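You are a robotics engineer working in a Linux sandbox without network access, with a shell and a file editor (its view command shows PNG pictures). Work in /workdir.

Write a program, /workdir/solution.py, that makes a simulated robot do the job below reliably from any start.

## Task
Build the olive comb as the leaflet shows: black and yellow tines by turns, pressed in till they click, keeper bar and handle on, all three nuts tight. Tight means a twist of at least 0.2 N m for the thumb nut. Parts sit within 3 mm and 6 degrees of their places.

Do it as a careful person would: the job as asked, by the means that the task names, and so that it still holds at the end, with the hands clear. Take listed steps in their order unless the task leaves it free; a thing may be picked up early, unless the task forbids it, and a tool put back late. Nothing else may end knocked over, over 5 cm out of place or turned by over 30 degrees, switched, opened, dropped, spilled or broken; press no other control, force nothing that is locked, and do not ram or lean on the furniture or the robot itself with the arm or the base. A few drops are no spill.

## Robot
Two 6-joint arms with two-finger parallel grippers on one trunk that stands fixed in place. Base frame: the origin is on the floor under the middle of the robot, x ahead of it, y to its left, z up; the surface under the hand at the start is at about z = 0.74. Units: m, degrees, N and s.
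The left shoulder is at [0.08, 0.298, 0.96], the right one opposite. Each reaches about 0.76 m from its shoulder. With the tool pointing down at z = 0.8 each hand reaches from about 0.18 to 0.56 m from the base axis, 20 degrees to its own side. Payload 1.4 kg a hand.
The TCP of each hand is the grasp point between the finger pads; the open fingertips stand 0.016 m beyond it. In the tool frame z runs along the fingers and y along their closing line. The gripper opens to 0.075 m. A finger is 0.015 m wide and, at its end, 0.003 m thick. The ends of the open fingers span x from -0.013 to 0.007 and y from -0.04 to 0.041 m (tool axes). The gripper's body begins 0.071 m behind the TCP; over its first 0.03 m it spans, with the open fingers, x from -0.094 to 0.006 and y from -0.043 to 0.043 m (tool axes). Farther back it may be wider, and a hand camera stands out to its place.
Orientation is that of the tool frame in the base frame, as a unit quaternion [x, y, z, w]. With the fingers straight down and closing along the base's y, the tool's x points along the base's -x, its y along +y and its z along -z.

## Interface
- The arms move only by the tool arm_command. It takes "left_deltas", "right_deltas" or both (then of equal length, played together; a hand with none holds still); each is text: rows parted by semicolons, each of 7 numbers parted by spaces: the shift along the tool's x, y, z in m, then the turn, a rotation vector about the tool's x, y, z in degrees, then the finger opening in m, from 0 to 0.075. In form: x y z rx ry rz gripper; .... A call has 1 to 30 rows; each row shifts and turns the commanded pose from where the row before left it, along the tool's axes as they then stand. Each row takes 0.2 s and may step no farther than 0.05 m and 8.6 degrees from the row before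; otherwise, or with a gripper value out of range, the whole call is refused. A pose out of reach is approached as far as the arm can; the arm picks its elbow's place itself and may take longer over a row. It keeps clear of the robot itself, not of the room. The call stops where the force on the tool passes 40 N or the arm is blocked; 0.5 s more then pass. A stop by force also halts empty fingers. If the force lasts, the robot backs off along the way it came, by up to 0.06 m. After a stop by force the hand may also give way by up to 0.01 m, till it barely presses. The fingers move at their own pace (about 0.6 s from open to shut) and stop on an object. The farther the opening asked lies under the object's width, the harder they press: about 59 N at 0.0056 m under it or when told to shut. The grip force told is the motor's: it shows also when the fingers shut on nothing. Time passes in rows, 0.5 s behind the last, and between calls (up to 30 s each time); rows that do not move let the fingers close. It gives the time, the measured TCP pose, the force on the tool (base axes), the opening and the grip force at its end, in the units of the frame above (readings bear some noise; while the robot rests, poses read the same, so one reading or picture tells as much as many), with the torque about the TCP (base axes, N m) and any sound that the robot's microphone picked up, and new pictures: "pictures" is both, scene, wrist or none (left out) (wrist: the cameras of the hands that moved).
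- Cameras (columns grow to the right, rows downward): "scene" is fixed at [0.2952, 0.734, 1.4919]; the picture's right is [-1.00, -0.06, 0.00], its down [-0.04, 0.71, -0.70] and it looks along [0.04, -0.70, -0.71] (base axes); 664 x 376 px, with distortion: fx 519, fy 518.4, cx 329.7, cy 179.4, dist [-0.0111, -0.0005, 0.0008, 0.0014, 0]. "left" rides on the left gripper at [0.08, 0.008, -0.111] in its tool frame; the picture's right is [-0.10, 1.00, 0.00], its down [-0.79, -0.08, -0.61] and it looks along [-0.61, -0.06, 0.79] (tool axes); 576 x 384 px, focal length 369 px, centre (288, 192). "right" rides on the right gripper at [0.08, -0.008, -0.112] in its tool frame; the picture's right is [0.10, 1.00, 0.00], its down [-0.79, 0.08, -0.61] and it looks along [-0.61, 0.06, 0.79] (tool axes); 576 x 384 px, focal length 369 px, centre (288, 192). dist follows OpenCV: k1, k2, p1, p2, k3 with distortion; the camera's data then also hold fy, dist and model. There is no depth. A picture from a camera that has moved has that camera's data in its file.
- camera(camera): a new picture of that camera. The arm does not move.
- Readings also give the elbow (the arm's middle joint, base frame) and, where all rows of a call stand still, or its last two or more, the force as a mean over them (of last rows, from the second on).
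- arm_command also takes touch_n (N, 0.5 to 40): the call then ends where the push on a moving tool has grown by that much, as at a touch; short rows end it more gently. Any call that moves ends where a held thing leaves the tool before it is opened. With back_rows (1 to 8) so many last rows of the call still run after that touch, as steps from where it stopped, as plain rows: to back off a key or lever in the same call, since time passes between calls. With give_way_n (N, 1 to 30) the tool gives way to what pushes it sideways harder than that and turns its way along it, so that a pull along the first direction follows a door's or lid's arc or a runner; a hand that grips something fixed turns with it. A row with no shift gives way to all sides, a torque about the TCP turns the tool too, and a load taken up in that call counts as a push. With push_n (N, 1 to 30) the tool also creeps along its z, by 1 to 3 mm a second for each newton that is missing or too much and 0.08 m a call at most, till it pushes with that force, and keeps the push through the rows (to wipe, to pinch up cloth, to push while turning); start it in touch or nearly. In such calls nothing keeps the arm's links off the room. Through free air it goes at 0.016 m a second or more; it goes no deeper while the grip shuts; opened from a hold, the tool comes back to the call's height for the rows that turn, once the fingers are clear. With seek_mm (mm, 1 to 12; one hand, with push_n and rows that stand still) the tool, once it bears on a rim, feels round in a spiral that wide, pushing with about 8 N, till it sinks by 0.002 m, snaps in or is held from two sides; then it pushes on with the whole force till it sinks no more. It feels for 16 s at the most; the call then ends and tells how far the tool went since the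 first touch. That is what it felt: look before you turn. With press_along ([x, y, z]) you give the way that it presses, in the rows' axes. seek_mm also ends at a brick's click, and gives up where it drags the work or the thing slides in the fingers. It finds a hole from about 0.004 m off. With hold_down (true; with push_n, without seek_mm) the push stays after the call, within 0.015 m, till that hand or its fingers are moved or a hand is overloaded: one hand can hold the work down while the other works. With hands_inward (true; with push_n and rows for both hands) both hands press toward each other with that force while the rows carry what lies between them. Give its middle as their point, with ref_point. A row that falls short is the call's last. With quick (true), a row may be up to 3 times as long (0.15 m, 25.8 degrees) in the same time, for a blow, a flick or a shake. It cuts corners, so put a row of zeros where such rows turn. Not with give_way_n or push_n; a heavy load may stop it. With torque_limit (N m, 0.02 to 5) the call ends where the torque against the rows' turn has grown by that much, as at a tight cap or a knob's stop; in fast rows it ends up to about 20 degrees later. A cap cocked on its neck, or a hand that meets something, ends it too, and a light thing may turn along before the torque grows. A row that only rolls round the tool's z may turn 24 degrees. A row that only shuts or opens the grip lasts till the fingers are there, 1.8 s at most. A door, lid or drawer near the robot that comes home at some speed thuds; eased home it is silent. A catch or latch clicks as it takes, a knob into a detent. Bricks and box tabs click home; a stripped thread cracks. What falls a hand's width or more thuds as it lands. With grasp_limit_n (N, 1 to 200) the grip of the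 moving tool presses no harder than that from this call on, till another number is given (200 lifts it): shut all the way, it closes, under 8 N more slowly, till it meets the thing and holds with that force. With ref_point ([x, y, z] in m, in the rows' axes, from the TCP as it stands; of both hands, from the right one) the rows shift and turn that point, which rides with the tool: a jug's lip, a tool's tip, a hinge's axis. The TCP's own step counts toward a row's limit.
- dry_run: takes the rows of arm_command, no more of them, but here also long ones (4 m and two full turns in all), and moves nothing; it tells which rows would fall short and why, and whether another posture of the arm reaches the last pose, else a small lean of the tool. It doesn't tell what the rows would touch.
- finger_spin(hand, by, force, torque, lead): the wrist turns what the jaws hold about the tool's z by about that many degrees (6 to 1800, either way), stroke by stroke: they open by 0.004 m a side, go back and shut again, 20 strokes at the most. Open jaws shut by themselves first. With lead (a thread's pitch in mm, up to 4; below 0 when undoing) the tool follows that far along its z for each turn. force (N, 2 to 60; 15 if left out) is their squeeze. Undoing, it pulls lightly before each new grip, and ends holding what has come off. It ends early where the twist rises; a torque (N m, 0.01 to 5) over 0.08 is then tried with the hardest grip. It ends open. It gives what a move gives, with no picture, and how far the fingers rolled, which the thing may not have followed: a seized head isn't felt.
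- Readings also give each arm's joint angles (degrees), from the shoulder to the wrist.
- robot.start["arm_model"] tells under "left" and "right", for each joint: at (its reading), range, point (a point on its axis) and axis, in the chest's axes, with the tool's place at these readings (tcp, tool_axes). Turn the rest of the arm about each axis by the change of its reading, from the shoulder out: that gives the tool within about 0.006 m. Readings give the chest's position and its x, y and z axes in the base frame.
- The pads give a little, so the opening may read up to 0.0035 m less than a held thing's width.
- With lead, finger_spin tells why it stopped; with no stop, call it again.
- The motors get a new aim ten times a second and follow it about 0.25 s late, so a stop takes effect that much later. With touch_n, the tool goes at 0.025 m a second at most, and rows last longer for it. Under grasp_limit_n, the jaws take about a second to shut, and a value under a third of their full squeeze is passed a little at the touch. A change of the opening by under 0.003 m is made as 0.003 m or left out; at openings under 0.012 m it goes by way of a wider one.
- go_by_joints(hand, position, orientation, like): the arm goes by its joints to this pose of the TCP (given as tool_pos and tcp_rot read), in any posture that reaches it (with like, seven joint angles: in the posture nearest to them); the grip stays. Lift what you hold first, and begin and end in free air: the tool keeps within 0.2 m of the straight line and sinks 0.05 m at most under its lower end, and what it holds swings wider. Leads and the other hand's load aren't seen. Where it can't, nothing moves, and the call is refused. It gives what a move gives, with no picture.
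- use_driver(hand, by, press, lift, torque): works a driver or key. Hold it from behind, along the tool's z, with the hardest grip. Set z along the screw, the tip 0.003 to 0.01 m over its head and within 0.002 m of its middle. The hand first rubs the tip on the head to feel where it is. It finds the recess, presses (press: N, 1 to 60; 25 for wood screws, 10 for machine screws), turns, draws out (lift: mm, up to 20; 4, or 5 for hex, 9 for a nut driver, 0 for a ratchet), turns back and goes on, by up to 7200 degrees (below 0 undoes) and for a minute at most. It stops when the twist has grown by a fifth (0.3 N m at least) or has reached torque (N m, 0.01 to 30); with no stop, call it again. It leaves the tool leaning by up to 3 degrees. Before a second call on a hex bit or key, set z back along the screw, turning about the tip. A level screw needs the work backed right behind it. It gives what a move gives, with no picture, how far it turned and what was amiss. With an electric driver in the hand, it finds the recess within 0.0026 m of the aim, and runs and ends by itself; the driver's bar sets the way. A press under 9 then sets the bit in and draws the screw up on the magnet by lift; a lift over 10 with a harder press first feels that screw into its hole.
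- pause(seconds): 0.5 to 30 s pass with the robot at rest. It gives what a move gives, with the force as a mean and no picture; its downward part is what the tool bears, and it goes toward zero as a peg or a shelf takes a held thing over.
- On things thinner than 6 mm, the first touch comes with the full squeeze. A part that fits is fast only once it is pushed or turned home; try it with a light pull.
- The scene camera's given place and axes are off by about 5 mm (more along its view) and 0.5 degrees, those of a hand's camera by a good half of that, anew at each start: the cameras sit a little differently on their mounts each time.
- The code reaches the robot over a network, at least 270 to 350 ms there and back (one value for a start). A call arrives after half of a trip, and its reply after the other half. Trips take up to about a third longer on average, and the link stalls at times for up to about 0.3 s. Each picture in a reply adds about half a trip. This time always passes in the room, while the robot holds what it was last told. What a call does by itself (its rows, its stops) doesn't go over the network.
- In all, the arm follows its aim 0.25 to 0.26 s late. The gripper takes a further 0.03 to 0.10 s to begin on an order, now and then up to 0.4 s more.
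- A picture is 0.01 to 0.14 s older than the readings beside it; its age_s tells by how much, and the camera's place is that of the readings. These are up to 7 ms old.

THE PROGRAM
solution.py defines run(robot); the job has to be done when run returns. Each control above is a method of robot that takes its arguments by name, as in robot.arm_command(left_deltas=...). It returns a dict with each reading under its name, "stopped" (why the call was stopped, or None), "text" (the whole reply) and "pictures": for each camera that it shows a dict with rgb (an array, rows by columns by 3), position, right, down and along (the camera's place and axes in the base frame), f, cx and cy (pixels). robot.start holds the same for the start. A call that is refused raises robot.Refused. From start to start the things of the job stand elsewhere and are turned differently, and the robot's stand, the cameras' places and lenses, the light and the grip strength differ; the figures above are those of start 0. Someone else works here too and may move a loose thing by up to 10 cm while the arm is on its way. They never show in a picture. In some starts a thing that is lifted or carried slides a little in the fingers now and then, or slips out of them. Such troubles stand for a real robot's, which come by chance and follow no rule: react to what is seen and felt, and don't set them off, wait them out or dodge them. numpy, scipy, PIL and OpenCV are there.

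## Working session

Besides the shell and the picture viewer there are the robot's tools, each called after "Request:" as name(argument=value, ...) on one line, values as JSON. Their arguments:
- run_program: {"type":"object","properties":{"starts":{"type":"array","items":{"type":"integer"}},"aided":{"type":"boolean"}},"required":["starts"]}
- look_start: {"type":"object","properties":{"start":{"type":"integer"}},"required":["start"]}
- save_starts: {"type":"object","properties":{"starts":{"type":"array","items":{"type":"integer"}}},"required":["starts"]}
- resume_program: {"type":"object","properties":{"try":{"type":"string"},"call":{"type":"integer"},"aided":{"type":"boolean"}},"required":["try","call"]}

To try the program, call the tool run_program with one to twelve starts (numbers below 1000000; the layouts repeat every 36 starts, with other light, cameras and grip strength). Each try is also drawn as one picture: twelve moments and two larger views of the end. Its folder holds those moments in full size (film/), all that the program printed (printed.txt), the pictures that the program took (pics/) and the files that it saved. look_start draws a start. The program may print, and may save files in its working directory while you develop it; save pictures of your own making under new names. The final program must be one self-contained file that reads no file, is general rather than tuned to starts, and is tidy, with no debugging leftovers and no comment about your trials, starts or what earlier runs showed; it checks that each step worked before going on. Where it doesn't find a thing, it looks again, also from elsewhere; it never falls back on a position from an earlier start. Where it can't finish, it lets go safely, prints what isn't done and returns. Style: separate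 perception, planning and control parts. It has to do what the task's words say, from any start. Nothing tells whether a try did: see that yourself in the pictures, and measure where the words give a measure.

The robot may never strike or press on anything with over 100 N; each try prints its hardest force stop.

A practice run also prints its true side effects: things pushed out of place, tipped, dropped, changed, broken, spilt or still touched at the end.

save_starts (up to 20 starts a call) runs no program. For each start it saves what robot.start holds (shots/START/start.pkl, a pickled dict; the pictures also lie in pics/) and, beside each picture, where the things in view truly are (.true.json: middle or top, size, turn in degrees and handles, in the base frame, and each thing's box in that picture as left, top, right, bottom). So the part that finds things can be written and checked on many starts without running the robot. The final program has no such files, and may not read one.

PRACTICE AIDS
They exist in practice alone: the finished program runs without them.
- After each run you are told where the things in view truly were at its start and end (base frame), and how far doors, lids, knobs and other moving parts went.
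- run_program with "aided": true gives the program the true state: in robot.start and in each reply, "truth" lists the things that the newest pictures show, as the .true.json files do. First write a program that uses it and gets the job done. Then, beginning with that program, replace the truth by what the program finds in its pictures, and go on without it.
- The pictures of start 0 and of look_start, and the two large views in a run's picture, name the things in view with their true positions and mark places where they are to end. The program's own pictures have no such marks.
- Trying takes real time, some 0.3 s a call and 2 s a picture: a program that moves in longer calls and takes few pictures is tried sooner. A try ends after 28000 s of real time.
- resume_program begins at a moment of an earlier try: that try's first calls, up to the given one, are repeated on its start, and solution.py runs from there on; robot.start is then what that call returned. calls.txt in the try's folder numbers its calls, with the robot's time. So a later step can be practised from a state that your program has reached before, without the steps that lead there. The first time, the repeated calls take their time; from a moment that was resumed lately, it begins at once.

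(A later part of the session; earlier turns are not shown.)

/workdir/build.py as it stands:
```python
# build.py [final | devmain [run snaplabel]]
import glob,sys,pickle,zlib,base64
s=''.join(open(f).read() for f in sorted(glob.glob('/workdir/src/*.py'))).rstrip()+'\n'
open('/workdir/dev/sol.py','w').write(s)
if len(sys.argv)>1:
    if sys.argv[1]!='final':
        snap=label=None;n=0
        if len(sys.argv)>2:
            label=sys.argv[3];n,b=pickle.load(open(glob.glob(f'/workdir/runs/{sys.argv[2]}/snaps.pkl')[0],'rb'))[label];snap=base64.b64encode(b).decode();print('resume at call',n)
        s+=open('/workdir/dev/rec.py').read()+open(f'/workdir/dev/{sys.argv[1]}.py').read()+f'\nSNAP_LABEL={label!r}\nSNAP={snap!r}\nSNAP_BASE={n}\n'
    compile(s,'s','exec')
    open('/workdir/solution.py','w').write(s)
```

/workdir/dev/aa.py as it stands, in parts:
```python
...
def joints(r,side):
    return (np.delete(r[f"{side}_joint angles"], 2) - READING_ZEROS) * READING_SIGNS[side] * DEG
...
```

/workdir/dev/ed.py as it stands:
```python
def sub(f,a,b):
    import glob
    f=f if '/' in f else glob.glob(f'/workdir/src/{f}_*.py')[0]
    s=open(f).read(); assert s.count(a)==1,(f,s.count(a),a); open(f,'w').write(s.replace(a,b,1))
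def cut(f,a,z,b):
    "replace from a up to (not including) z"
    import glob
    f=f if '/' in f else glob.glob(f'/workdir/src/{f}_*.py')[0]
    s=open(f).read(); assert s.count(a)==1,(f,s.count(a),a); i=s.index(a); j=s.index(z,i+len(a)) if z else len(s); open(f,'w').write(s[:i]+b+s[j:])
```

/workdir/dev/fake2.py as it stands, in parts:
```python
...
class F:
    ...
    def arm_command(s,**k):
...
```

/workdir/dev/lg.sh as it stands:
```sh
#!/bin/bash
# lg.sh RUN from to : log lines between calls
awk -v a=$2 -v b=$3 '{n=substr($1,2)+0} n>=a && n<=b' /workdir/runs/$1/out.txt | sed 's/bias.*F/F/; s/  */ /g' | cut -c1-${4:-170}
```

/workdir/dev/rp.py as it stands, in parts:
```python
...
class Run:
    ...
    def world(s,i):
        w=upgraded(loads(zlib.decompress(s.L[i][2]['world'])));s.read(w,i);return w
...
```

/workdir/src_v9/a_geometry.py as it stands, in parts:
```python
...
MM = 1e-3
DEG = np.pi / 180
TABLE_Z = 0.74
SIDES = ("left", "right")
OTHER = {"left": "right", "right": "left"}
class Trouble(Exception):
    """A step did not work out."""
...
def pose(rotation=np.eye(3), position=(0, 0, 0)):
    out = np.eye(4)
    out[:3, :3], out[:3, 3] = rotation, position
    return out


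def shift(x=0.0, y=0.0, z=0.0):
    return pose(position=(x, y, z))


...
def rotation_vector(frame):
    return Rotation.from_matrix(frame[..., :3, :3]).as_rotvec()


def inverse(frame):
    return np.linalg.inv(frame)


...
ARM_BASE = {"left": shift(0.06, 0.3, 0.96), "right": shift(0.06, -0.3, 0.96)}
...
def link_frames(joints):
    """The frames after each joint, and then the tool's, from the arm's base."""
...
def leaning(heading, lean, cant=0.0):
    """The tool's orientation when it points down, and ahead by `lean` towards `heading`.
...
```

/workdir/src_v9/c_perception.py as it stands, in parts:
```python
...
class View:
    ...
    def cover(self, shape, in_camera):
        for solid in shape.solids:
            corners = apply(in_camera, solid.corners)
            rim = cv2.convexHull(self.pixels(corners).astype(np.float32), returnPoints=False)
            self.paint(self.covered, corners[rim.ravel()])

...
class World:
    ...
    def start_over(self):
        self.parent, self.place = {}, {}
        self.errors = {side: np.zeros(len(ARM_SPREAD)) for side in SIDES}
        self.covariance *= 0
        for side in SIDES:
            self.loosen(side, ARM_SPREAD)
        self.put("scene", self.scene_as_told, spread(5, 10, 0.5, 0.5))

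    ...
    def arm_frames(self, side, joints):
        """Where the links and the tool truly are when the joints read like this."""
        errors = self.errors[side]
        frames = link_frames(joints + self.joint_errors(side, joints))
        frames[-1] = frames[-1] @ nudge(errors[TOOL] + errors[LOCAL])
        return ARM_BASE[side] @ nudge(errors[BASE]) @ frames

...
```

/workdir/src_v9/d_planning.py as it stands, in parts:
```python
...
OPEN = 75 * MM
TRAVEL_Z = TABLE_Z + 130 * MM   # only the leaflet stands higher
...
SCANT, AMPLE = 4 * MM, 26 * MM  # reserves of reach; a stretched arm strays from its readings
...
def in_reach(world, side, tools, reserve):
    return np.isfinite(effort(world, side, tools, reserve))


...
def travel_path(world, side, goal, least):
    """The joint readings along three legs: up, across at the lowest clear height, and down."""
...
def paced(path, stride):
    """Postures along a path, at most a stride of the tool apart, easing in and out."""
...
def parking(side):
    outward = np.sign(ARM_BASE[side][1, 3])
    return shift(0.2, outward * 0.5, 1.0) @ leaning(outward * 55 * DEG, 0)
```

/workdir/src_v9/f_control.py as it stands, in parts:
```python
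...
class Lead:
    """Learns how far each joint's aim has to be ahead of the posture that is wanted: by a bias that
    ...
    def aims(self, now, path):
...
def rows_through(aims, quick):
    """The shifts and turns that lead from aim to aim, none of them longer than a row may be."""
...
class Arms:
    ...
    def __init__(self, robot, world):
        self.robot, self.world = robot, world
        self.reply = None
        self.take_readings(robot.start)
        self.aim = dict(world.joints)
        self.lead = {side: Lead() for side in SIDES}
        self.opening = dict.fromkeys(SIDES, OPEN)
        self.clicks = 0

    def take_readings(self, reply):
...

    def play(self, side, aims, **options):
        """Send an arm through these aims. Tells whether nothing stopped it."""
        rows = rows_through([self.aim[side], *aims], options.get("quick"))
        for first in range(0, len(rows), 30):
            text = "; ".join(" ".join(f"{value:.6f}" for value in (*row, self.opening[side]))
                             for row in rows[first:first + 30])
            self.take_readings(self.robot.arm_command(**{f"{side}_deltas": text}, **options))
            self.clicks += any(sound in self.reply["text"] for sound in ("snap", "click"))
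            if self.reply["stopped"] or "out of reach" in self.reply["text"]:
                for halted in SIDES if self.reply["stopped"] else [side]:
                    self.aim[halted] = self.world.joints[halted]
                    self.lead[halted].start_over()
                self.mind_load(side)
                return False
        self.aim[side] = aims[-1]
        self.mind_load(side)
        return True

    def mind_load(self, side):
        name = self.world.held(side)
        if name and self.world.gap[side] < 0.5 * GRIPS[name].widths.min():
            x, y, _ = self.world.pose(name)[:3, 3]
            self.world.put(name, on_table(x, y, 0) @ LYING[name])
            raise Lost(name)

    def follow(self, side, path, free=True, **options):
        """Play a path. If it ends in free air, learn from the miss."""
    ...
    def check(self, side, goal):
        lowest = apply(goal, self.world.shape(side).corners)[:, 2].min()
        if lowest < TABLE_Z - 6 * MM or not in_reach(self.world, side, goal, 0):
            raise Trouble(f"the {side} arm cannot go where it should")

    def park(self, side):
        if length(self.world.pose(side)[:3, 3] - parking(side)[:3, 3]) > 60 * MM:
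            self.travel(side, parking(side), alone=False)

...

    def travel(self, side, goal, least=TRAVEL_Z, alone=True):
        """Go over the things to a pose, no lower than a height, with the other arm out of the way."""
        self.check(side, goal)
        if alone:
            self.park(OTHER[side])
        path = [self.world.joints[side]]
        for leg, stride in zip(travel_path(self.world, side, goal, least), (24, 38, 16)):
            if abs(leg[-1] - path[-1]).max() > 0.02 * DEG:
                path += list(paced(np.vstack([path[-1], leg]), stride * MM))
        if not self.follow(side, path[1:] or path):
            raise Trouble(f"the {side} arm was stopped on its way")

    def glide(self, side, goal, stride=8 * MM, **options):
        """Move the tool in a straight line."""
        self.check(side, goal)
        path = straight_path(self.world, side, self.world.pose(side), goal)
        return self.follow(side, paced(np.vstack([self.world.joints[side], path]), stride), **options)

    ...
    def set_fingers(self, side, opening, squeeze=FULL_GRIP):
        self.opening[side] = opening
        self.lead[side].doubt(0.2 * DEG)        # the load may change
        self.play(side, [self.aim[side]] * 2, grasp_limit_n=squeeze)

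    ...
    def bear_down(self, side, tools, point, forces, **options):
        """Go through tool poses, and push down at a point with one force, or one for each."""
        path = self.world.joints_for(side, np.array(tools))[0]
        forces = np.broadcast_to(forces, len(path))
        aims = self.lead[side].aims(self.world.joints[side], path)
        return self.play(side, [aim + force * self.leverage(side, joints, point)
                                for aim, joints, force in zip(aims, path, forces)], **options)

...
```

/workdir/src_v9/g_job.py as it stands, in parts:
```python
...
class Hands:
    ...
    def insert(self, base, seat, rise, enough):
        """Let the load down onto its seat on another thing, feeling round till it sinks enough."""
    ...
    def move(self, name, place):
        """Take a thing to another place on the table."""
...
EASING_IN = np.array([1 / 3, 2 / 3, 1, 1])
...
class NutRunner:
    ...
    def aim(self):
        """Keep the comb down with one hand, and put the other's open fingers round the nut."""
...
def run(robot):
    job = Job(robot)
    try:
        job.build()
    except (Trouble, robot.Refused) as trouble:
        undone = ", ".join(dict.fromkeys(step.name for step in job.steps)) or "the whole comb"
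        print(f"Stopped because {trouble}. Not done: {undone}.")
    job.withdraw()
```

```bash
cd /workdir; cat > dev/x10.py <<'E'
def main(job, rec, label):
    w, a = job.world, job.arms
    def rep(tag, h):
        A = ARM_BASE[h] @ link_frames(a.aim[h])[-1]; M = ARM_BASE[h] @ link_frames(w.joints[h])[-1]
        print(tag, h, '%.1f' % rec.t, ((w.joints[h] - a.aim[h]) / DEG).round(1), ((M - A)[:3, 3] / MM).round(1), (rotation_vector(M @ inverse(A)) / DEG).round(1), round(w.gap[h] / MM))
    def go(h, T):
        a.lead[h] = Lead(); a.travel(h, T, alone=False)
    def sync(h):
        A = ARM_BASE[h] @ link_frames(a.aim[h])[-1]
        r = rec.go_by_joints(hand=h, position=A[:3, 3].tolist(), orientation=Rotation.from_matrix(A[:3, :3]).as_quat().tolist(), like=list(a.reply[h + '_joint angles']))
        a.take_readings(r); print([l for l in r['text'].split('\n') if not l.startswith(('left_', 'right_', 'chest'))], r['stopped'])
    for h in SIDES:
        s = np.sign(ARM_BASE[h][1, 3])
        far = shift(0.55, s * 0.15, 0.92) @ leaning(-s * 15 * DEG, 20 * DEG)
        a.opening[h] = 0.03
        go(h, parking(h)); rep('park', h); go(h, far); rep('far', h); go(h, parking(h)); rep('park', h)
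        sync(h); rep('synced', h); rep('other', OTHER[h]); go(h, far); rep('far', h)
        a.aim[h] = a.aim[h] + np.array([0.5, 1, -1, 1, 1, 2]) * DEG
        go(h, parking(h)); rep('park bad', h); go(h, far); rep('far bad', h)
        sync(h); rep('synced', h); go(h, parking(h)); rep('park', h); go(h, far); rep('far', h); go(h, parking(h))
E
python build.py x10
```

```text
(no output)
```

Request:
run_program(starts=[752,744], aided=true)

```text
start 752: the program ran to its end; ended at 86 s after 22 calls; force stops 0; side effects: none; picture: runs/047_start752/film.png
truly, at the start (base frame, m): comb head middle [0.741, -0.056, 0.767], turned -87.0 degrees; keeper bar middle [0.44, -0.349, 0.746], turned -78.0 degrees; comb handle middle [0.568, -0.184, 0.753], turned 28.0 degrees; long tine middle [0.517, 0.247, 0.794], turned -85.0 degrees; long tine middle [0.52, 0.211, 0.794], turned -85.0 degrees; long tine middle [0.524, 0.175, 0.794], turned -85.0 degrees; long tine middle [0.527, 0.139, 0.794], turned -85.0 degrees; long tine middle [0.531, 0.103, 0.794], turned -85.0 degrees; long tine middle [0.534, 0.068, 0.794], turned -85.0 degrees; short tine middle [0.471, 0.224, 0.783], turned -85.0 degrees; short tine middle [0.474, 0.188, 0.783], turned -85.0 degrees; short tine middle [0.478, 0.153, 0.783], turned -85.0 degrees; short tine middle [0.481, 0.117, 0.783], turned -85.0 degrees; short tine middle [0.485, 0.081, 0.783], turned -85.0 degrees; thumb nut middle [0.662, -0.292, 0.748], turned -93.0 degrees; thumb nut middle [0.673, -0.422, 0.748], turned 115.0 degrees
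truly, at the end (base frame, m): comb head middle [0.741, -0.056, 0.767], turned -87.0 degrees; keeper bar middle [0.44, -0.349, 0.746], turned -78.0 degrees; comb handle middle [0.568, -0.184, 0.753], turned 28.0 degrees; long tine middle [0.517, 0.247, 0.794], turned -85.0 degrees; long tine middle [0.52, 0.211, 0.794], turned -85.0 degrees; long tine middle [0.524, 0.175, 0.794], turned -85.0 degrees; long tine middle [0.527, 0.139, 0.794], turned -85.0 degrees; long tine middle [0.531, 0.103, 0.794], turned -85.0 degrees; long tine middle [0.534, 0.068, 0.794], turned -85.0 degrees; short tine middle [0.471, 0.224, 0.783], turned -85.0 degrees; short tine middle [0.474, 0.188, 0.783], turned -85.0 degrees; short tine middle [0.478, 0.153, 0.783], turned -85.0 degrees; short tine middle [0.481, 0.117, 0.783], turned -85.0 degrees; short tine middle [0.485, 0.081, 0.783], turned -85.0 degrees; thumb nut middle [0.662, -0.292, 0.748], turned -93.0 degrees; thumb nut middle [0.673, -0.422, 0.748], turned 115.0 degrees
park left 3.2 [-0.4  0.1  0.1 -0.1  0.1 -0. ] [ 0.8 -0.7 -0.6] [ 0.   0.2 -0.4] 30
far left 7.9 [ 0.3 -0.1 -0.2  0.2 -0.2 -0.1] [0.6 1.7 1.9] [-0.2 -0.1  0.1] 30
park left 12.6 [-0.1  0.3 -0.1 -0.2  0.1 -0. ] [ 0.9  1.5 -0.8] [ 0.2  0.1 -0.1] 30
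['time: 13.6'] None
synced left 13.6 [-0.1  0.4 -0.2 -0.1  0.2 -0. ] [ 1.   1.4 -0.8] [ 0.1  0.1 -0.2] 30
other right 13.6 [ 0.  0. -0.  0.  0. -0.] [ 0.   0.1 -0. ] [ 0. -0. -0.] 75
far left 18.3 [ 0.2 -0.3 -0.1  0.4 -0.2 -0.2] [-0.8  2.2  2.5] [-0.1  0.1  0. ] 30
park bad left 23.0 [-1.1  4.  -3.3 -0.8 -0.9 -1.7] [16.4 11.9 -5. ] [-0.4 -0.8 -2.9] 30
far bad left 27.6 [-0.3 -1.1  0.9 -0.7 -1.3 -1.9] [-1.2 -5.1  5.4] [-0.8 -0.7 -2.6] 30
['time: 28.7'] None
synced left 28.7 [-0.2 -0.5  0.6 -0.5  0.  -0.3] [-0.3 -1.1  1.4] [ 0.  -0.4 -0.5] 30
park left 33.4 [-0.1  0.3 -0.2 -0.3  0.1  0.2] [ 1.6  1.5 -0.9] [ 0.2 -0.   0.1] 30
far left 38.1 [ 0.1 -0.  -0.5  0.8 -0.1  0.2] [-1.   1.   2.1] [-0.   0.3  0.2] 30
park right 46.6 [ 0.3 -0.1  0.2 -0.4 -0.3 -0.1] [ 1.  -0.3 -1. ] [-0.3  0.1  0.2] 30
far right 51.3 [-0.1 -0.7  0.8 -0.3  0.  -0.1] [-1.1 -1.1  1.8] [ 0.1 -0.1 -0.2] 30
park right 56.1 [ 0.2 -0.1  0.2 -0.4 -0.  -0. ] [ 0.9 -0.3 -1. ] [-0.2 -0.1  0.2] 30
['time: 57.1'] None
synced right 57.1 [ 0.1 -0.   0.1 -0.   0.1  0. ] [ 0.4  0.6 -0.3] [ 0.1 -0.   0.2] 30
other left 57.1 [-0.2  0.5 -0.4  0.1  0.3  0.2] [ 1.2  1.1 -0.5] [ 0.   0.3 -0.1] 30
far right 61.9 [-0.2  0.1 -0.5  0.4  0.3 -0.1] [ 0.5 -0.7  1.5] [ 0.3  0.  -0.2] 30
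park bad right 66.5 [-1.6 -4.4  5.1 -1.3  0.6 -0.9] [-13.1  12.1  -3.1] [-0.2 -0.9 -2.6] 30
far bad right 71.2 [-0.6 -1.7  1.9 -1.2 -0.9 -2.2] [ 1.2 -6.4  5.7] [ 0.2 -1.  -3. ] 30
['time: 72.3'] None
synced right 72.3 [-0.2  0.  -0.4  0.2 -0.1 -0.3] [ 1.2 -1.8  1.8] [ 0.  -0.2 -0.6] 30
park right 77.0 [ 0.3  0.2 -0.2 -0.1 -0.3 -0. ] [ 1.3 -0.5 -0.3] [-0.2  0.2  0.3] 30
far right 81.7 [-0.4 -0.4  0.2  0.   0.3  0. ] [ 0.6 -3.   2.8] [ 0.3 -0.2 -0.3] 30

start 744: the program ran to its end; ended at 88 s after 22 calls; force stops 0; side effects: none; picture: runs/047_start744/film.png
truly, at the start (base frame, m): comb head middle [0.595, -0.034, 0.767], turned 161.0 degrees; keeper bar middle [0.446, -0.312, 0.746], turned -68.0 degrees; comb handle middle [0.613, -0.247, 0.753], turned 169.0 degrees; long tine middle [0.465, 0.303, 0.794], turned -72.0 degrees; long tine middle [0.476, 0.269, 0.794], turned -72.0 degrees; long tine middle [0.487, 0.235, 0.794], turned -72.0 degrees; long tine middle [0.498, 0.2, 0.794], turned -72.0 degrees; long tine middle [0.508, 0.166, 0.794], turned -72.0 degrees; long tine middle [0.519, 0.132, 0.794], turned -72.0 degrees; short tine middle [0.425, 0.272, 0.783], turned -72.0 degrees; short tine middle [0.435, 0.237, 0.783], turned -72.0 degrees; short tine middle [0.446, 0.203, 0.783], turned -72.0 degrees; short tine middle [0.457, 0.169, 0.783], turned -72.0 degrees; short tine middle [0.468, 0.134, 0.783], turned -72.0 degrees; thumb nut middle [0.734, -0.355, 0.748], turned 102.0 degrees; thumb nut middle [0.616, -0.381, 0.748], turned -143.0 degrees
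truly, at the end (base frame, m): comb head middle [0.595, -0.034, 0.767], turned 161.0 degrees; keeper bar middle [0.446, -0.312, 0.746], turned -68.0 degrees; comb handle middle [0.613, -0.247, 0.753], turned 169.0 degrees; long tine middle [0.465, 0.303, 0.794], turned -72.0 degrees; long tine middle [0.476, 0.269, 0.794], turned -72.0 degrees; long tine middle [0.487, 0.235, 0.794], turned -72.0 degrees; long tine middle [0.498, 0.2, 0.794], turned -72.0 degrees; long tine middle [0.508, 0.166, 0.794], turned -72.0 degrees; long tine middle [0.519, 0.132, 0.794], turned -72.0 degrees; short tine middle [0.425, 0.272, 0.783], turned -72.0 degrees; short tine middle [0.435, 0.237, 0.783], turned -72.0 degrees; short tine middle [0.446, 0.203, 0.783], turned -72.0 degrees; short tine middle [0.457, 0.169, 0.783], turned -72.0 degrees; short tine middle [0.468, 0.134, 0.783], turned -72.0 degrees; thumb nut middle [0.734, -0.355, 0.748], turned 102.0 degrees; thumb nut middle [0.616, -0.381, 0.748], turned -143.0 degrees
park left 3.4 [-0.1  0.3  0.1 -0.2  0.   0.1] [ 0.9  0.1 -1.7] [-0.2  0.1 -0. ] 30
far left 8.2 [ 0.2 -0.3 -0.1  0.  -0.2 -0. ] [0.7 1.2 2.6] [-0.2 -0.2  0.1] 30
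park left 13.0 [-0.1  0.  -0.2 -0.1  0.  -0.2] [0.8 1.  0.4] [ 0.2 -0.1 -0.2] 30
['time: 14.1'] None
synced left 14.1 [-0.1  0.  -0.1 -0.2  0.  -0.1] [1.2 0.9 0.3] [ 0.3 -0.2 -0.2] 30
other right 14.1 [0. 0. 0. 0. 0. 0.] [0. 0. 0.] [ 0. -0.  0.] 75
far left 18.9 [ 0.2 -0.4 -0.   0.  -0.2  0.1] [0.5 0.8 3.8] [-0.3 -0.3  0.2] 30
park bad left 23.7 [-1.2  4.1 -3.1 -1.  -0.9 -1.7] [16.6 11.9 -6.1] [-0.5 -0.8 -2.9] 30
far bad left 28.4 [-0.4 -1.4  0.7 -0.6 -1.2 -2. ] [-0.8 -5.5  9.1] [-0.8 -1.1 -2.7] 30
['time: 29.5'] None
synced left 29.5 [-0.2  0.1 -0.5  0.4 -0.1 -0.2] [-0.4 -1.5  1.4] [-0.   0.  -0.4] 30
park left 34.2 [ 0.   0.4 -0.3 -0.3 -0.3  0.1] [ 2.   1.7 -1. ] [-0.1 -0.3  0.1] 30
far left 38.9 [ 0.1 -0.5  0.2  0.3 -0.1  0.1] [-1.5  0.8  2.8] [-0.1  0.1  0.1] 30
park right 47.8 [ 0.2  0.1 -0.3  0.1 -0.1 -0.3] [ 1.4 -0.2  0.7] [-0.1 -0.  -0.1] 30
far right 52.5 [-0.3 -0.7  0.6  0.1  0.3  0.1] [-1.6 -2.9  2.6] [ 0.2  0.1 -0.1] 30
park right 57.2 [ 0.3  0.5 -0.2 -0.3 -0.  -0.3] [ 2.6 -1.2 -1.4] [-0.1  0.   0.1] 30
['time: 58.3'] None
synced right 58.3 [ 0.2  0.2 -0.1 -0.3 -0.1 -0.2] [ 1.7 -0.9 -0.8] [-0.2 -0.   0.1] 30
other left 58.3 [-0.4  0.2 -0.  -0.3  0.1  0.2] [ 2.1  0.3 -1. ] [ 0.1  0.  -0.2] 30
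far right 63.1 [-0.1 -0.3  0.2  0.2  0.2 -0.2] [-1.2 -0.6  1.3] [ 0.2  0.2 -0.2] 30
park bad right 67.8 [-2.1 -3.8  4.8 -1.7  0.8 -0.5] [-12.8   8.4  -4.4] [-0.1 -1.1 -2.7] 30
far bad right 72.5 [-0.6 -2.   2.5 -1.4 -0.8 -2.1] [-0.1 -6.8  5.2] [ 0.2 -0.9 -2.9] 30
['time: 73.6'] None
synced right 73.6 [-0.1  0.  -0.5  0.4 -0.3 -0.2] [ 0.6 -1.5  1.9] [-0.2 -0.1 -0.4] 30
park right 78.4 [ 0.1  0.3 -0.1 -0.2 -0.  -0.1] [ 1.1 -0.8 -1. ] [-0.   0.   0.1] 30
far right 83.3 [-0.1 -0.  -0.3  0.4  0.2 -0.1] [-0.2 -0.7  1.8] [ 0.2  0.1 -0.1] 30
```

```bash
cd /workdir; cat dev/ed.py; python - <<'E'
import sys; sys.path.insert(0,'dev')
from ed import *
sub('f','''        self.opening = dict.fromkeys(SIDES, OPEN)
        self.clicks = 0
''','''        self.adrift = set()     # arms whose aim is known only roughly since they were stopped
        self.opening = dict.fromkeys(SIDES, OPEN)
        self.clicks = 0
''')
cut('f','    def play(self, side, aims','    def mind_load','''    def heed(self, side, reply):
        """Take in the reply to a move. Tells whether the arm went all the way."""
        self.take_readings(reply)
        self.clicks += any(sound in reply["text"] for sound in ("snap", "click"))
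        halted = SIDES if reply["stopped"] else [side] * ("out of reach" in reply["text"])
        for each in halted:
            self.aim[each] = self.world.joints[each]
            self.lead[each].start_over()
        self.adrift.update(halted)
        return not halted

    def play(self, side, aims, **options):
        """Send an arm through these aims. Tells whether nothing stopped it."""
        rows = [" ".join(f"{value:.6f}" for value in (*row, self.opening[side]))
                for row in rows_through([self.aim[side], *aims], options.get("quick"))]
        calls = [{f"{side}_deltas": "; ".join(rows[i:i + 30])} for i in range(0, len(rows), 30)]
        self.aim[side] = aims[-1]
        arrived = all(self.heed(side, self.robot.arm_command(**call, **options)) for call in calls)
        self.mind_load(side)
        return arrived

    def anchor(self, side, joints):
        """Give an arm its aim outright, and not as a step from the one before."""
        tool = ARM_BASE[side] @ link_frames(joints)[-1]
        with contextlib.suppress(self.robot.Refused):
            reply = self.robot.go_by_joints(
                hand=side, position=tool[:3, 3].tolist(), like=self.reply[f"{side}_joint angles"],
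                orientation=Rotation.from_matrix(tool[:3, :3]).as_quat().tolist())
            self.aim[side] = joints
            self.lead[side].start_over()
            self.adrift.discard(side)
            self.heed(side, reply)

''')
cut('f','    def travel(self, side, goal','    def glide','''    def cover(self, side, legs):
        """Go along the legs of a way, each with its stride."""
        path = [self.world.joints[side]]
        for leg, stride in legs:
            if abs(leg[-1] - path[-1]).max() > 0.02 * DEG:
                path += list(paced(np.vstack([path[-1], leg]), stride))
        if not self.follow(side, path[1:] or path):
            raise Trouble(f"the {side} arm was stopped on its way")

    def travel(self, side, goal, least=TRAVEL_Z, alone=True):
        """Go over the things to a pose, no lower than a height, with the other arm out of the way."""
        self.check(side, goal)
        if alone:
            self.park(OTHER[side])
        up, across, down = travel_path(self.world, side, goal, least)
        legs = [(up, 24 * MM), (across, 38 * MM), (down, 16 * MM)]
        top = self.world.arm_frames(side, up[-1])[-1]
        if side in self.adrift and in_reach(self.world, side, top, AMPLE):
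            self.cover(side, [legs.pop(0)])
            self.anchor(side, up[-1])
        self.cover(side, legs)

''')
E
cat > dev/x10.py <<'E'
def main(job, rec, label):
    w, a = job.world, job.arms
    def rep(tag, h):
        A = ARM_BASE[h] @ link_frames(a.aim[h])[-1]; M = ARM_BASE[h] @ link_frames(w.joints[h])[-1]
        print(tag, h, '%.1f' % rec.t, ((M - A)[:3, 3] / MM).round(1), (rotation_vector(M @ inverse(A)) / DEG).round(1), round(w.gap[h] / MM), a.reply[h + '_contact_force'], a.reply[h + '_gripper_force'], a.adrift)
    h, o = 'left', 'right'
    a.park(o)
    T = shift(0.3, 0.4, TABLE_Z + 0.03) @ leaning(0, 20 * DEG)
    a.travel(h, T); a.set_fingers(h, 0); a.glide(h, shift(z=-0.025) @ T, free=False); rep('touch', h)
    P = w.pose(h)
    a.bear_down(h, [P] * 4, P[:3, 3], 12 * EASING_IN); rep('bear', h)
    a.adrift.add(o); a.travel(o, shift(0.4, -0.3, 0.95) @ leaning(0, 0), alone=False); rep('other went', h); rep('it', o)
    a.bear_down(h, [P] * 4, P[:3, 3], 12); rep('bear', h)
    a.travel(h, parking(h), alone=False); rep('park', h)
    a.travel(h, T, alone=False); a.glide(h, shift(z=-0.025) @ T, free=False)
    a.bear_down(h, [P] * 4, P[:3, 3], 12 * EASING_IN); rep('bear', h)
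    a.aim[h] = w.joints[h]; a.adrift.add(h)
    a.travel(h, parking(h), alone=False); rep('park', h)
E
python build.py x10
```

```text
def sub(f,a,b):
    import glob
    f=f if '/' in f else glob.glob(f'/workdir/src/{f}_*.py')[0]
    s=open(f).read(); assert s.count(a)==1,(f,s.count(a),a); open(f,'w').write(s.replace(a,b,1))
def cut(f,a,z,b):
    "replace from a up to (not including) z"
    import glob
    f=f if '/' in f else glob.glob(f'/workdir/src/{f}_*.py')[0]
    s=open(f).read(); assert s.count(a)==1,(f,s.count(a),a); i=s.index(a); j=s.index(z,i+len(a)) if z else len(s); open(f,'w').write(s[:i]+b+s[j:])
```

Request:
run_program(starts=[752])

```text
start 752: the program ran to its end; ended at 4 s after 1 calls; force stops 0; side effects: none; picture: runs/048_start752/film.png
truly, at the start (base frame, m): comb head middle [0.741, -0.056, 0.767], turned -87.0 degrees; keeper bar middle [0.44, -0.349, 0.746], turned -78.0 degrees; comb handle middle [0.568, -0.184, 0.753], turned 28.0 degrees; long tine middle [0.517, 0.247, 0.794], turned -85.0 degrees; long tine middle [0.52, 0.211, 0.794], turned -85.0 degrees; long tine middle [0.524, 0.175, 0.794], turned -85.0 degrees; long tine middle [0.527, 0.139, 0.794], turned -85.0 degrees; long tine middle [0.531, 0.103, 0.794], turned -85.0 degrees; long tine middle [0.534, 0.068, 0.794], turned -85.0 degrees; short tine middle [0.471, 0.224, 0.783], turned -85.0 degrees; short tine middle [0.474, 0.188, 0.783], turned -85.0 degrees; short tine middle [0.478, 0.153, 0.783], turned -85.0 degrees; short tine middle [0.481, 0.117, 0.783], turned -85.0 degrees; short tine middle [0.485, 0.081, 0.783], turned -85.0 degrees; thumb nut middle [0.662, -0.292, 0.748], turned -93.0 degrees; thumb nut middle [0.673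, -0.422, 0.748], turned 115.0 degrees
truly, at the end (base frame, m): comb head middle [0.741, -0.056, 0.767], turned -87.0 degrees; keeper bar middle [0.44, -0.349, 0.746], turned -78.0 degrees; comb handle middle [0.568, -0.184, 0.753], turned 28.0 degrees; long tine middle [0.517, 0.247, 0.794], turned -85.0 degrees; long tine middle [0.52, 0.211, 0.794], turned -85.0 degrees; long tine middle [0.524, 0.175, 0.794], turned -85.0 degrees; long tine middle [0.527, 0.139, 0.794], turned -85.0 degrees; long tine middle [0.531, 0.103, 0.794], turned -85.0 degrees; long tine middle [0.534, 0.068, 0.794], turned -85.0 degrees; short tine middle [0.471, 0.224, 0.783], turned -85.0 degrees; short tine middle [0.474, 0.188, 0.783], turned -85.0 degrees; short tine middle [0.478, 0.153, 0.783], turned -85.0 degrees; short tine middle [0.481, 0.117, 0.783], turned -85.0 degrees; short tine middle [0.485, 0.081, 0.783], turned -85.0 degrees; thumb nut middle [0.662, -0.292, 0.748], turned -93.0 degrees; thumb nut middle [0.673, -0.422, 0.748], turned 115.0 degrees
e, goal)
    ~~~~~~~~~~^^^^^^^^^^^^
  File "solution.py", line 1951, in check
    raise Trouble(f"the {side} arm cannot go where it should")
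<run_path>.Trouble: the left arm cannot go where it should
```

```bash
cd /workdir; sed -i 's/shift(0.3, 0.4, TABLE_Z + 0.03)/shift(0.44, 0.42, TABLE_Z + 0.04)/; s/z=-0.025/z=-0.03/g' dev/x10.py; python build.py x10
```

```text
(no output)
```

Request:
run_program(starts=[752], aided=true)

```text
start 752: the program ran to its end; ended at 10 s after 3 calls; force stops 0; side effects: none; picture: runs/049_start752/film.png
truly, at the start (base frame, m): comb head middle [0.741, -0.056, 0.767], turned -87.0 degrees; keeper bar middle [0.44, -0.349, 0.746], turned -78.0 degrees; comb handle middle [0.568, -0.184, 0.753], turned 28.0 degrees; long tine middle [0.517, 0.247, 0.794], turned -85.0 degrees; long tine middle [0.52, 0.211, 0.794], turned -85.0 degrees; long tine middle [0.524, 0.175, 0.794], turned -85.0 degrees; long tine middle [0.527, 0.139, 0.794], turned -85.0 degrees; long tine middle [0.531, 0.103, 0.794], turned -85.0 degrees; long tine middle [0.534, 0.068, 0.794], turned -85.0 degrees; short tine middle [0.471, 0.224, 0.783], turned -85.0 degrees; short tine middle [0.474, 0.188, 0.783], turned -85.0 degrees; short tine middle [0.478, 0.153, 0.783], turned -85.0 degrees; short tine middle [0.481, 0.117, 0.783], turned -85.0 degrees; short tine middle [0.485, 0.081, 0.783], turned -85.0 degrees; thumb nut middle [0.662, -0.292, 0.748], turned -93.0 degrees; thumb nut middle [0.673, -0.422, 0.748], turned 115.0 degrees
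truly, at the end (base frame, m): comb head middle [0.741, -0.056, 0.767], turned -87.0 degrees; keeper bar middle [0.44, -0.349, 0.746], turned -78.0 degrees; comb handle middle [0.568, -0.184, 0.753], turned 28.0 degrees; long tine middle [0.517, 0.247, 0.794], turned -85.0 degrees; long tine middle [0.52, 0.211, 0.794], turned -85.0 degrees; long tine middle [0.524, 0.175, 0.794], turned -85.0 degrees; long tine middle [0.527, 0.139, 0.794], turned -85.0 degrees; long tine middle [0.531, 0.103, 0.794], turned -85.0 degrees; long tine middle [0.534, 0.068, 0.794], turned -85.0 degrees; short tine middle [0.471, 0.224, 0.783], turned -85.0 degrees; short tine middle [0.474, 0.188, 0.783], turned -85.0 degrees; short tine middle [0.478, 0.153, 0.783], turned -85.0 degrees; short tine middle [0.481, 0.117, 0.783], turned -85.0 degrees; short tine middle [0.485, 0.081, 0.783], turned -85.0 degrees; thumb nut middle [0.662, -0.292, 0.748], turned -93.0 degrees; thumb nut middle [0.673, -0.422, 0.748], turned 115.0 degrees
e, goal)
    ~~~~~~~~~~^^^^^^^^^^^^
  File "solution.py", line 1951, in check
    raise Trouble(f"the {side} arm cannot go where it should")
<run_path>.Trouble: the left arm cannot go where it should
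```

```bash
cd /workdir; sed -i 's/z=-0.03)/z=-0.024)/g' dev/x10.py; sed -i "s/^    h, o = 'left', 'right'/    h, o = 'left', 'right'; a.check = lambda *x: None/" dev/x10.py;  sed -i 's/z=-0.024)/z=-0.034)/g' dev/x10.py; python build.py x10
```

```text
(no output)
```

Request:
run_program(starts=[752], aided=true)

```text
start 752: the program ran to its end; ended at 44 s after 16 calls; force stops 0; side effects: none; picture: runs/050_start752/film.png
truly, at the start (base frame, m): comb head middle [0.741, -0.056, 0.767], turned -87.0 degrees; keeper bar middle [0.44, -0.349, 0.746], turned -78.0 degrees; comb handle middle [0.568, -0.184, 0.753], turned 28.0 degrees; long tine middle [0.517, 0.247, 0.794], turned -85.0 degrees; long tine middle [0.52, 0.211, 0.794], turned -85.0 degrees; long tine middle [0.524, 0.175, 0.794], turned -85.0 degrees; long tine middle [0.527, 0.139, 0.794], turned -85.0 degrees; long tine middle [0.531, 0.103, 0.794], turned -85.0 degrees; long tine middle [0.534, 0.068, 0.794], turned -85.0 degrees; short tine middle [0.471, 0.224, 0.783], turned -85.0 degrees; short tine middle [0.474, 0.188, 0.783], turned -85.0 degrees; short tine middle [0.478, 0.153, 0.783], turned -85.0 degrees; short tine middle [0.481, 0.117, 0.783], turned -85.0 degrees; short tine middle [0.485, 0.081, 0.783], turned -85.0 degrees; thumb nut middle [0.662, -0.292, 0.748], turned -93.0 degrees; thumb nut middle [0.673, -0.422, 0.748], turned 115.0 degrees
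truly, at the end (base frame, m): comb head middle [0.741, -0.056, 0.767], turned -87.0 degrees; keeper bar middle [0.44, -0.349, 0.746], turned -78.0 degrees; comb handle middle [0.568, -0.184, 0.753], turned 28.0 degrees; long tine middle [0.517, 0.247, 0.794], turned -85.0 degrees; long tine middle [0.52, 0.211, 0.794], turned -85.0 degrees; long tine middle [0.524, 0.175, 0.794], turned -85.0 degrees; long tine middle [0.527, 0.139, 0.794], turned -85.0 degrees; long tine middle [0.531, 0.103, 0.794], turned -85.0 degrees; long tine middle [0.534, 0.068, 0.794], turned -85.0 degrees; short tine middle [0.471, 0.224, 0.783], turned -85.0 degrees; short tine middle [0.474, 0.188, 0.783], turned -85.0 degrees; short tine middle [0.478, 0.153, 0.783], turned -85.0 degrees; short tine middle [0.481, 0.117, 0.783], turned -85.0 degrees; short tine middle [0.485, 0.081, 0.783], turned -85.0 degrees; thumb nut middle [0.662, -0.292, 0.748], turned -93.0 degrees; thumb nut middle [0.673, -0.422, 0.748], turned 115.0 degrees
touch left 12.6 [ 1.4  0.5 11.1] [ 0.  -0.3  0.2] 0 [-4.2, -0.9, 7.4] 38.1 set()
bear left 14.3 [29.2  8.9 29.6] [ 1.8 -6.  -0. ] 0 [-5.5, -0.8, 13.9] 38.1 set()
other went left 19.8 [29.3  9.5 29.6] [ 1.7 -6.   0.1] 0 [-3.6, -1.4, 15.0] 37.7 set()
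it right 19.8 [-0.5 -0.6  0.9] [ 0.2  0.1 -0.3] 75 [-0.9, -1.1, 0.4] 0.1 set()
bear left 21.5 [27.8  9.2 28.8] [ 1.7 -5.5  0.4] 0 [-3.4, -0.1, 13.6] 38.2 set()
park left 26.8 [ 1.8 -0.6 -2.8] [-0.5  0.2 -0.2] 0 [0.5, -1.0, -0.9] 37.5 set()
bear left 36.5 [28.9 11.3 29. ] [ 2.3 -6.1  0.1] 0 [-1.9, -0.7, 14.9] 37.3 set()
park left 43.6 [ 2.  -0.  -1.1] [-0.3  0.  -0.4] 0 [5.1, 3.0, 2.0] 37.9 set()
```

```bash
cd /workdir; export OMP_NUM_THREADS=1; python - <<'E'
import sys; sys.path.insert(0,'dev')
from ed import *
cut('f','    def heed(self','    def mind_load','''    def send(self, side, control, **arguments):
        """Make one call that moves an arm. Tells whether the arm went all the way."""
        try:
            reply = control(**arguments)
        except self.robot.Refused:
            halted = [side]
        else:
            self.take_readings(reply)
            self.clicks += any(sound in reply["text"] for sound in ("snap", "click"))
            halted = SIDES if reply["stopped"] else [side] * ("out of reach" in reply["text"])
        for each in halted:
            self.aim[each] = self.world.joints[each]
            self.lead[each].start_over()
        self.adrift.update(halted)
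        return not halted

    def play(self, side, aims, **options):
        """Send an arm through these aims. Tells whether nothing stopped it."""
        rows = [" ".join(f"{value:.6f}" for value in (*row, self.opening[side]))
                for row in rows_through([self.aim[side], *aims], options.get("quick"))]
        calls = [{f"{side}_deltas": "; ".join(rows[i:i + 30])} for i in range(0, len(rows), 30)]
        arrived = all(self.send(side, self.robot.arm_command, **call, **options) for call in calls)
        if arrived:
            self.aim[side] = aims[-1]
        self.mind_load(side)
        return arrived

    def anchor(self, side, joints):
        """Give an arm its aim outright, and not as a step from the one before."""
        tool = ARM_BASE[side] @ link_frames(joints)[-1]
        if self.send(side, self.robot.go_by_joints, hand=side, position=tool[:3, 3].tolist(),
                     orientation=Rotation.from_matrix(tool[:3, :3]).as_quat().tolist(),
                     like=list(self.reply[f"{side}_joint angles"])):
            self.aim[side] = joints
            self.lead[side].start_over()
            self.adrift.remove(side)

''')
sub('g','except (Trouble, robot.Refused) as trouble','except Trouble as trouble')
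E
python build.py; grep -n "TROUBLE" runs/046_start743/out.txt | head -3; sh dev/lg.sh 046_start743 585 607 200; python dev/rp.py 046_start743 2 1 599 601 605 590 >/dev/null
```

```text
620:[597 1457] TROUBLE the head is not where it was ['arrange', 'move', 'set_down', 'travel', 'follow', 'play', 'mind_load']
[585 1412] travel r [ 200. -500. 1000.] lean 0 miss [-1.8 0.3 3.7] F [0.7, 0.5, -0.1] gap 14.2
[586 1417] travel l [361. 68. 931.] lean 12 miss [-1.8 -0.4 0.7] F [3.3, -3.7, 1.3] gap 35.6
[587 1417] track left head True 294/332 [5.7 0.7 0. ] [ 0. 0. -3.6] arm [-2.3 4.9 -0.2]
[587 1417] HEIGHT nut 2 0.54 34/34 [([0.412, 0.031, 0.789], -65.0, 0)]
[587 1417] < sits True
[587 1417] SNAP nut 1
[587 1417] stretch [0. 0. 0. 0. 0. 0.] [0. 0. 0. 0. 0. 0.]
[587 1417] PLAN (3 ((head (0.518 -0.077 -140)) (head (0.513 -0.107 -40)))) cpu 10.04
[587 1417] > move head (0.518 -0.077 -140)
[587 1417] > review right [ 0.52 -0.08 0.74]
[588 1433] travel l [ 200. 500. 1000.] lean 0 miss [-5.8 0.6 -0.6] F [1.9, 1.6, 1.0] gap 35.6
[589 1438] travel r [ 449. -114. 924.] lean 12 miss [-2.3 -2. -6. ] F [-2.4, -1.6, -0.4] gap 14.2
[590 1438] track right handle True 65/66 [-0.1 -0.1 0. ] [ 0. -0. 0.] arm [ 0.5 -0.1 0.2]
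[590 1438] track right nut 1 None 0/0 0/0 [0. 0. 0.] [-0. 0. -0.] arm [0. 0. 0.]
[590 1438] track right nut 3 None 8/8 [-0. 0. 0.] [-0. -0. 0.] arm [0. 0. 0.]
[590 1438] > take head (1 9 0)
[591 1443] travel r [491. -93. 829.] lean 10 miss [-1.2 -2.3 -0.1] F [-3.5, 0.1, -0.9] gap 14.2
[592 1443] track right head True 446/480 [ 1.2 -2.4 -0. ] [-0. 0. 0.1] arm [-1.5 2.8 0.4]
[593 1446] travel r [505. -89. 793.] lean 10 miss [-0.7 1.8 1.4] F [0.9, 1.5, 1.4] gap 48.2
[594 1446] track right head True 377/471 389/471 [0.1 0. 0. ] [ 0. -0. -0.] arm [-0.2 0.2 -0.2]
[595 1450] travel r [505. -89. 760.] lean 10 miss [-0.5 0.9 -0.1] F [-0.6, 0.9, 0.7] gap 48.2
[596 1452] > set_down (0.518 -0.077 -140)
[597 1457] TEXT stopped in row 16 (right hand): the held thing left the tool; the commanded pose is now the measured one 
[597 1457] TROUBLE the head is not where it was ['arrange', 'move', 'set_down', 'travel', 'follow', 'play', 'mind_load']
[597 1457] SNAP trouble597
[597 1457] stretch [0. 0. 0. 0. 0. 0.] [0. 0. 0. 0. 0. 0.]
[597 1457] > find_again head
[598 1462] travel r [ 416. -163. 964.] lean 0 miss [-0.8 1. -1. ] F [3.6, 1.9, 0.2] gap 0.0
[599 1462] recognise right head False 73/600 246/607 205/603 [0. 0. 0.] [0. 0. 0.] arm [0. 0. 0.]
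[599 1462] track right head False 13/493 31/499 [0. 0. 0.] [0. 0. 0.] arm [0. 0. 0.]
[599 1462] > find head (v) None
[600 1472] travel r [ 416. -148. 927.] lean 0 miss [ 0.4 -0.6 0.5] F [-4.4, -2.7, -0.1] gap 0.0
[601 1472] recognise right head False 259/685 263/683 [0. 0. 0.] [0. 0. 0.] arm [0. 0. 0.]
[602 1480] travel r [ 200. -500. 1000.] lean 0 miss [ 0.7 -1.5 -0.1] F [2.0, -1.4, 1.6] gap 0.0
[604 1486] travel r [ 411. -152. 927.] lean 0 miss [-1.4 -1.5 0.3] F [-3.8, -2.6, -1.4] gap 0.0
[605 1486] recognise right head False 214/683 249/687 [0. 0. 0.] [0. 0. 0.] arm [0. 0. 0.]
[606 1493] travel r [ 249. -316. 1002.] lean 0 miss [0.7 0.1 1.9] F [3.4, 1.2, 1.5] gap 0.0
```

```bash
cd /workdir; cat src/b_shapes.py | sed -n 120,297p
```

```text
            crossing = (self.offsets - self.normals @ eye) / slope
            enter = np.maximum.reduceat(np.where(slope < 0, crossing, 0), self.first_faces, 1)
            leave = np.minimum.reduceat(np.where(slope > 0, crossing, 9), self.first_faces, 1)
            enter[enter >= leave] = np.inf
            shares[near], looks[near] = enter.min(1), self.solid_looks[enter.argmin(1)]
        return shares, looks

    def outline(self, eye, spacing):
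        """Points on silhouettes and facing loops, an angle apart: places, outward ways, edges."""
        sight = eye - self.starts
        front_a, front_b = (sight * self.face_a).sum(1) > 0, (sight * self.face_b).sum(1) > 0
        edges = np.flatnonzero((front_a != front_b) & (self.looks != PLAIN)
                               & (front_a | ~self.is_loop))
        angles = length(unit(sight[edges]) - unit(eye - self.ends[edges]))
        passed = np.r_[0, np.cumsum(angles)]
        marks = np.arange(spacing / 2, passed[-1], spacing)
        index = np.searchsorted(passed, marks) - 1
        edges, share = edges[index], (marks - passed[index]) / angles[index]
        along = self.ends[edges] - self.starts[edges]
        points = self.starts[edges] + share[:, None] * along
        outward = unit(np.cross(along, points - eye))
        outward *= np.sign(((points - self.middles[edges]) * outward).sum(1))[:, None]
        return points, outward, edges


def thinned(points, spacing):
    return points[np.unique(np.floor(points / spacing), axis=0, return_index=True)[1]]


def level(corners, z):
    return [(x, y, z) for x, y in corners]


def rectangle(x0, x1, y0, y1, z):
    return level([(x0, y0), (x1, y0), (x1, y1), (x0, y1)], z)


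def circle(x, y, z, radius):
    angles = np.arange(12) * 30 * DEG
    radius = radius * 1.015         # as wide, on average, as the true circle
    return level(zip(x + radius * np.cos(angles), y + radius * np.sin(angles)), z)


def box(x0, x1, y0, y1, z0, z1, look=PLAIN):
    return Solid(rectangle(x0, x1, y0, y1, z0), rectangle(x0, x1, y0, y1, z1), look)


def cone(x, y, z0, z1, r0, r1, look=PLAIN):
    return Solid(circle(x, y, z0, r0), circle(x, y, z1, r1), look)


def grid(*axes):
    return list(itertools.product(*axes))


def head_shape():
    """The origin is on the table under the middle socket; the neck points along -y."""
    web = [(-50.6, -17), (50.6, -17), (16, -60), (-16, -60)]
    solids = [box(-159.3, 159.3, -17, 17, 0.8, 11.2, ORANGE),
              box(-16, 16, -85.8, -17, 0.8, 7, ORANGE),
              Solid(level(web, 0.8), level(web, 5.7), ORANGE)]
    loops = []
    for s in (1, -1):
        solids += [box(s * 127.4, s * 158.5, -12.4, 12.4, 11, 27.7, ORANGE),
                   box(s * 11, s * 16, -85.8, -17, 7, 16, ORANGE)]
        loops += [Loop(rectangle(s * 127.4, s * 158.5, -12.4, 12.4, 27.7), CREASE),
                  Loop(rectangle(s * 11, s * 16, -85.8, -19, 16), CREASE)]
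    for stud in (*BAR_STUDS, HANDLE_STUD):
        solids.append(cone(stud.x / MM, stud.y / MM, 7, stud.top / MM, 3, 3))
    for x in SOCKET_X / MM:
        solids.append(cone(x, 0, 11, 24, 9.1, 9.1, ORANGE))
        loops += [Loop(circle(x, 0, 24, 9.1), CREASE), Loop(circle(x, 0, 22.4, 4.1), DARK)]
    along = np.linspace(-150, 150, 11)
    inside = grid(along, (-9, 9), [8]) + grid((-11, 11), (-30, -45, -60, -76), [7])
    around = (grid(along, [36], [8]) + grid((-150, -110, -70, 70, 110, 150), [-36], [8])
              + grid((-178, 178), (-9, 9), [8]) + grid((-34, 34), [-76], [7]))
    return Shape(solids, loops, [(inside, ORANGE, 1), (around, ORANGE, -1)])


def rack_shape():
    inside = grid(np.linspace(-100, 100, 6), (-38, 0, 38), [16])
    around = grid((-90, -30, 30, 90), (-68, 68), [8]) + grid((-130, 130), (-30, 0, 30), [8])
    return Shape([box(-112, 112, -48, 48, 0, 16)],
                 [Loop(rectangle(-112.1, 112.1, -48.1, 48.1, 16), CREASE)],
                 [(inside, WOOD, 1), (around, WOOD, -1)])


def tine_shape(colour):
    top = TINE_HEIGHT[colour] / MM
    profile = [(-TINE_PEG / MM, -9, 2.45, 3.68), (-9, 0, 3.68, 3.68), (0, 4.45, 7.5, 7.5),
               (4.45, top - 22, 4.8, 4.8), (top - 22, top, 4.8, 2.3)]
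    solids = [cone(0, 0, *piece, colour) for piece in profile]
    return Shape(solids, [], [(grid([0], [0], np.linspace(3, top - 10, 6)), colour, 0.25)])


def bar_shape():
    holes = [(x, 6) for x in SOCKET_X / MM] + [(stud.x / MM, 3.7) for stud in BAR_STUDS]
    loops = [Loop(rectangle(-160, 160, -12, 12, 12), BRIGHT)]
    loops += [Loop(circle(x, 0, 12, radius), DARK) for x, radius in holes]
    inside = (grid((-154, -132, -116, 116, 132, 154), (-5, 5), [12])
              + grid(range(-90, 91, 20), (-7, 7), [12]))
    around = grid(np.linspace(-150, 150, 9), (-28, 28), [8]) + grid((-172, 172), (-6, 0, 6), [10])
    return Shape([box(-160, 160, -12, 12, 0, 12)], loops,
                 [(inside, METAL, 1), (around, METAL, -1)])


def handle_shape():
    """A rounded wooden grip, and a flat tang along +y."""
    def ring(y, size):
        quarter = np.array([13 + 6.6j, 11.3 + 11.3j, 6.6 + 13j])
        return [(c.real, y, 13 + c.imag) for i in range(4) for c in size * quarter * 1j**i]

    rings = [ring(*at) for at in ((-92.7, 0.62), (-91, 0.86), (-86.3, 1), (32.4, 1), (37.1, 0.86),
                                  (38.8, 0.62))]
    grip = [Solid(a, b, WOOD) for a, b in itertools.pairwise(rings)]
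    loops = [Loop(rectangle(-10, 10, 38, 91.8, 19.1), CREASE),
             Loop(circle(0, HANDLE_HOLE / MM, 19.1, 3.75), DARK)]
    along = np.linspace(-82, 28, 6)
    around = grid((-29, 29), along, [13]) + grid((-5, 5), (-110, 56), [13])
    return Shape([*grip, box(-10, 10, 36, 92, 7, 19.1)], loops,
                 [(grid((-5, 5), along, [13]), WOOD, 0.7), (around, WOOD, -0.9),
                  (grid((-4, 4), (48, 58, 82), [19]), METAL, 0.3),
                  (grid((-24, 24), (58, 82), [13]), METAL, -0.3)], shaded=8)


def nut_shape():
    return Shape([cone(0, 0, 0, 4.7, 6, 6), cone(0, 0, 4.7, 17, 13.1, 13.1, GREEN)],
                 [Loop(circle(0, 0, 17, 3.1), DARK)],
                 [(circle(0, 0, 12, 8), GREEN, 1), (circle(0, 0, 11, 25), GREEN, -2)])


def leaflet_shape():
    """A sheet that leans on its stand, known by the three rows of combs that are drawn on it."""
    def strokes(middles):
        return [(x + along, -96.5 + 0.451 * (up - 0.2 * along), 0.892 * (up - 0.2 * along))
                for x, up in middles for along in (-36, -12, 12, 36)]

    drawn = [(0, 216), (133, 216), (-133, 120), (0, 120), (133, 120), (-133, 46), (0, 46)]
    blank = [(x, up + 24) for x, up in drawn] + [(x, up - 28) for x, up in drawn]
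    return Shape([Solid(rectangle(-210, 210, -96.5, 96.5, 0), rectangle(-210, 210, 35, 40, 265),
                        PLAIN)], [],
                 [(strokes([(-133, 216)]), ORANGE, 0.4), (strokes(drawn), REDDISH, 0.6),
                  (strokes(blank), REDDISH, -0.6)])


@functools.lru_cache(maxsize=None)
def hand_shape(gap_mm, stroke_mm=0):
    """Fingers, gripper body, wrist motor and camera, in the tool's frame.

    With a stroke, the fingers fill all the room that they pass through as they open by that much.
    """
    camera = [[(x, y, z) for x, z in ((89, -105), (102, -122), (85, -136), (71, -118))]
              for y in (-20, 20)]
    solids = [box(-94, 6, -43, 43, -101, -70), cone(-44, 0, -240, -101, 36, 36),
              Solid(*camera, PLAIN), box(-10, 80, -12, 12, -130, -114)]
    sections = [(16, -6.5, 3), (-12, -28, 7.5), (-40, -54, 19), (-56, -88, 25), (-70, -88, 28)]
    for s in (1, -1):
        rings = [rectangle(back, 6.3, s * gap_mm / 2, s * ((gap_mm + stroke_mm) / 2 + thick), z)
                 for z, back, thick in sections]
        solids += [Solid(a, b, PLAIN) for a, b in itertools.pairwise(rings)]
    return Shape(solids)


# A finger's outline as its own camera sees it, from the outer flank over the tip to the back edge;
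# y counts from the pad.
FINGER_OUTLINE = np.array([[6.47, 24.6, -54], [6.08, 7.47, -11.91], [6.2, 2.55, 15.32],
                           [4.77, 0.26, 15.9], [-7.64, -0.37, 12.4], [-47.34, 1.99, -32.43]]) * MM

TINES = {f"{word} tine {i + 1}": colour for word, colour in (("yellow", YELLOW), ("black", BLACK))
         for i in range(len(RACK_SLOTS[colour]))}
NUTS = ("nut 1", "nut 2", "nut 3")
SHAPES = {"head": head_shape(), "rack": rack_shape(), "bar": bar_shape(), "handle": handle_shape(),
          "leaflet": leaflet_shape(), **{name: nut_shape() for name in NUTS},
          **{name: tine_shape(colour) for name, colour in TINES.items()}}
LYING = {name: shift(z=7.5 * MM) @ turn(y=np.pi / 2 + 4.5 * MM / TINE_HEIGHT[TINES[name]])
         if name in TINES else np.eye(4) for name in SHAPES}     # how each thing rests on the table
```

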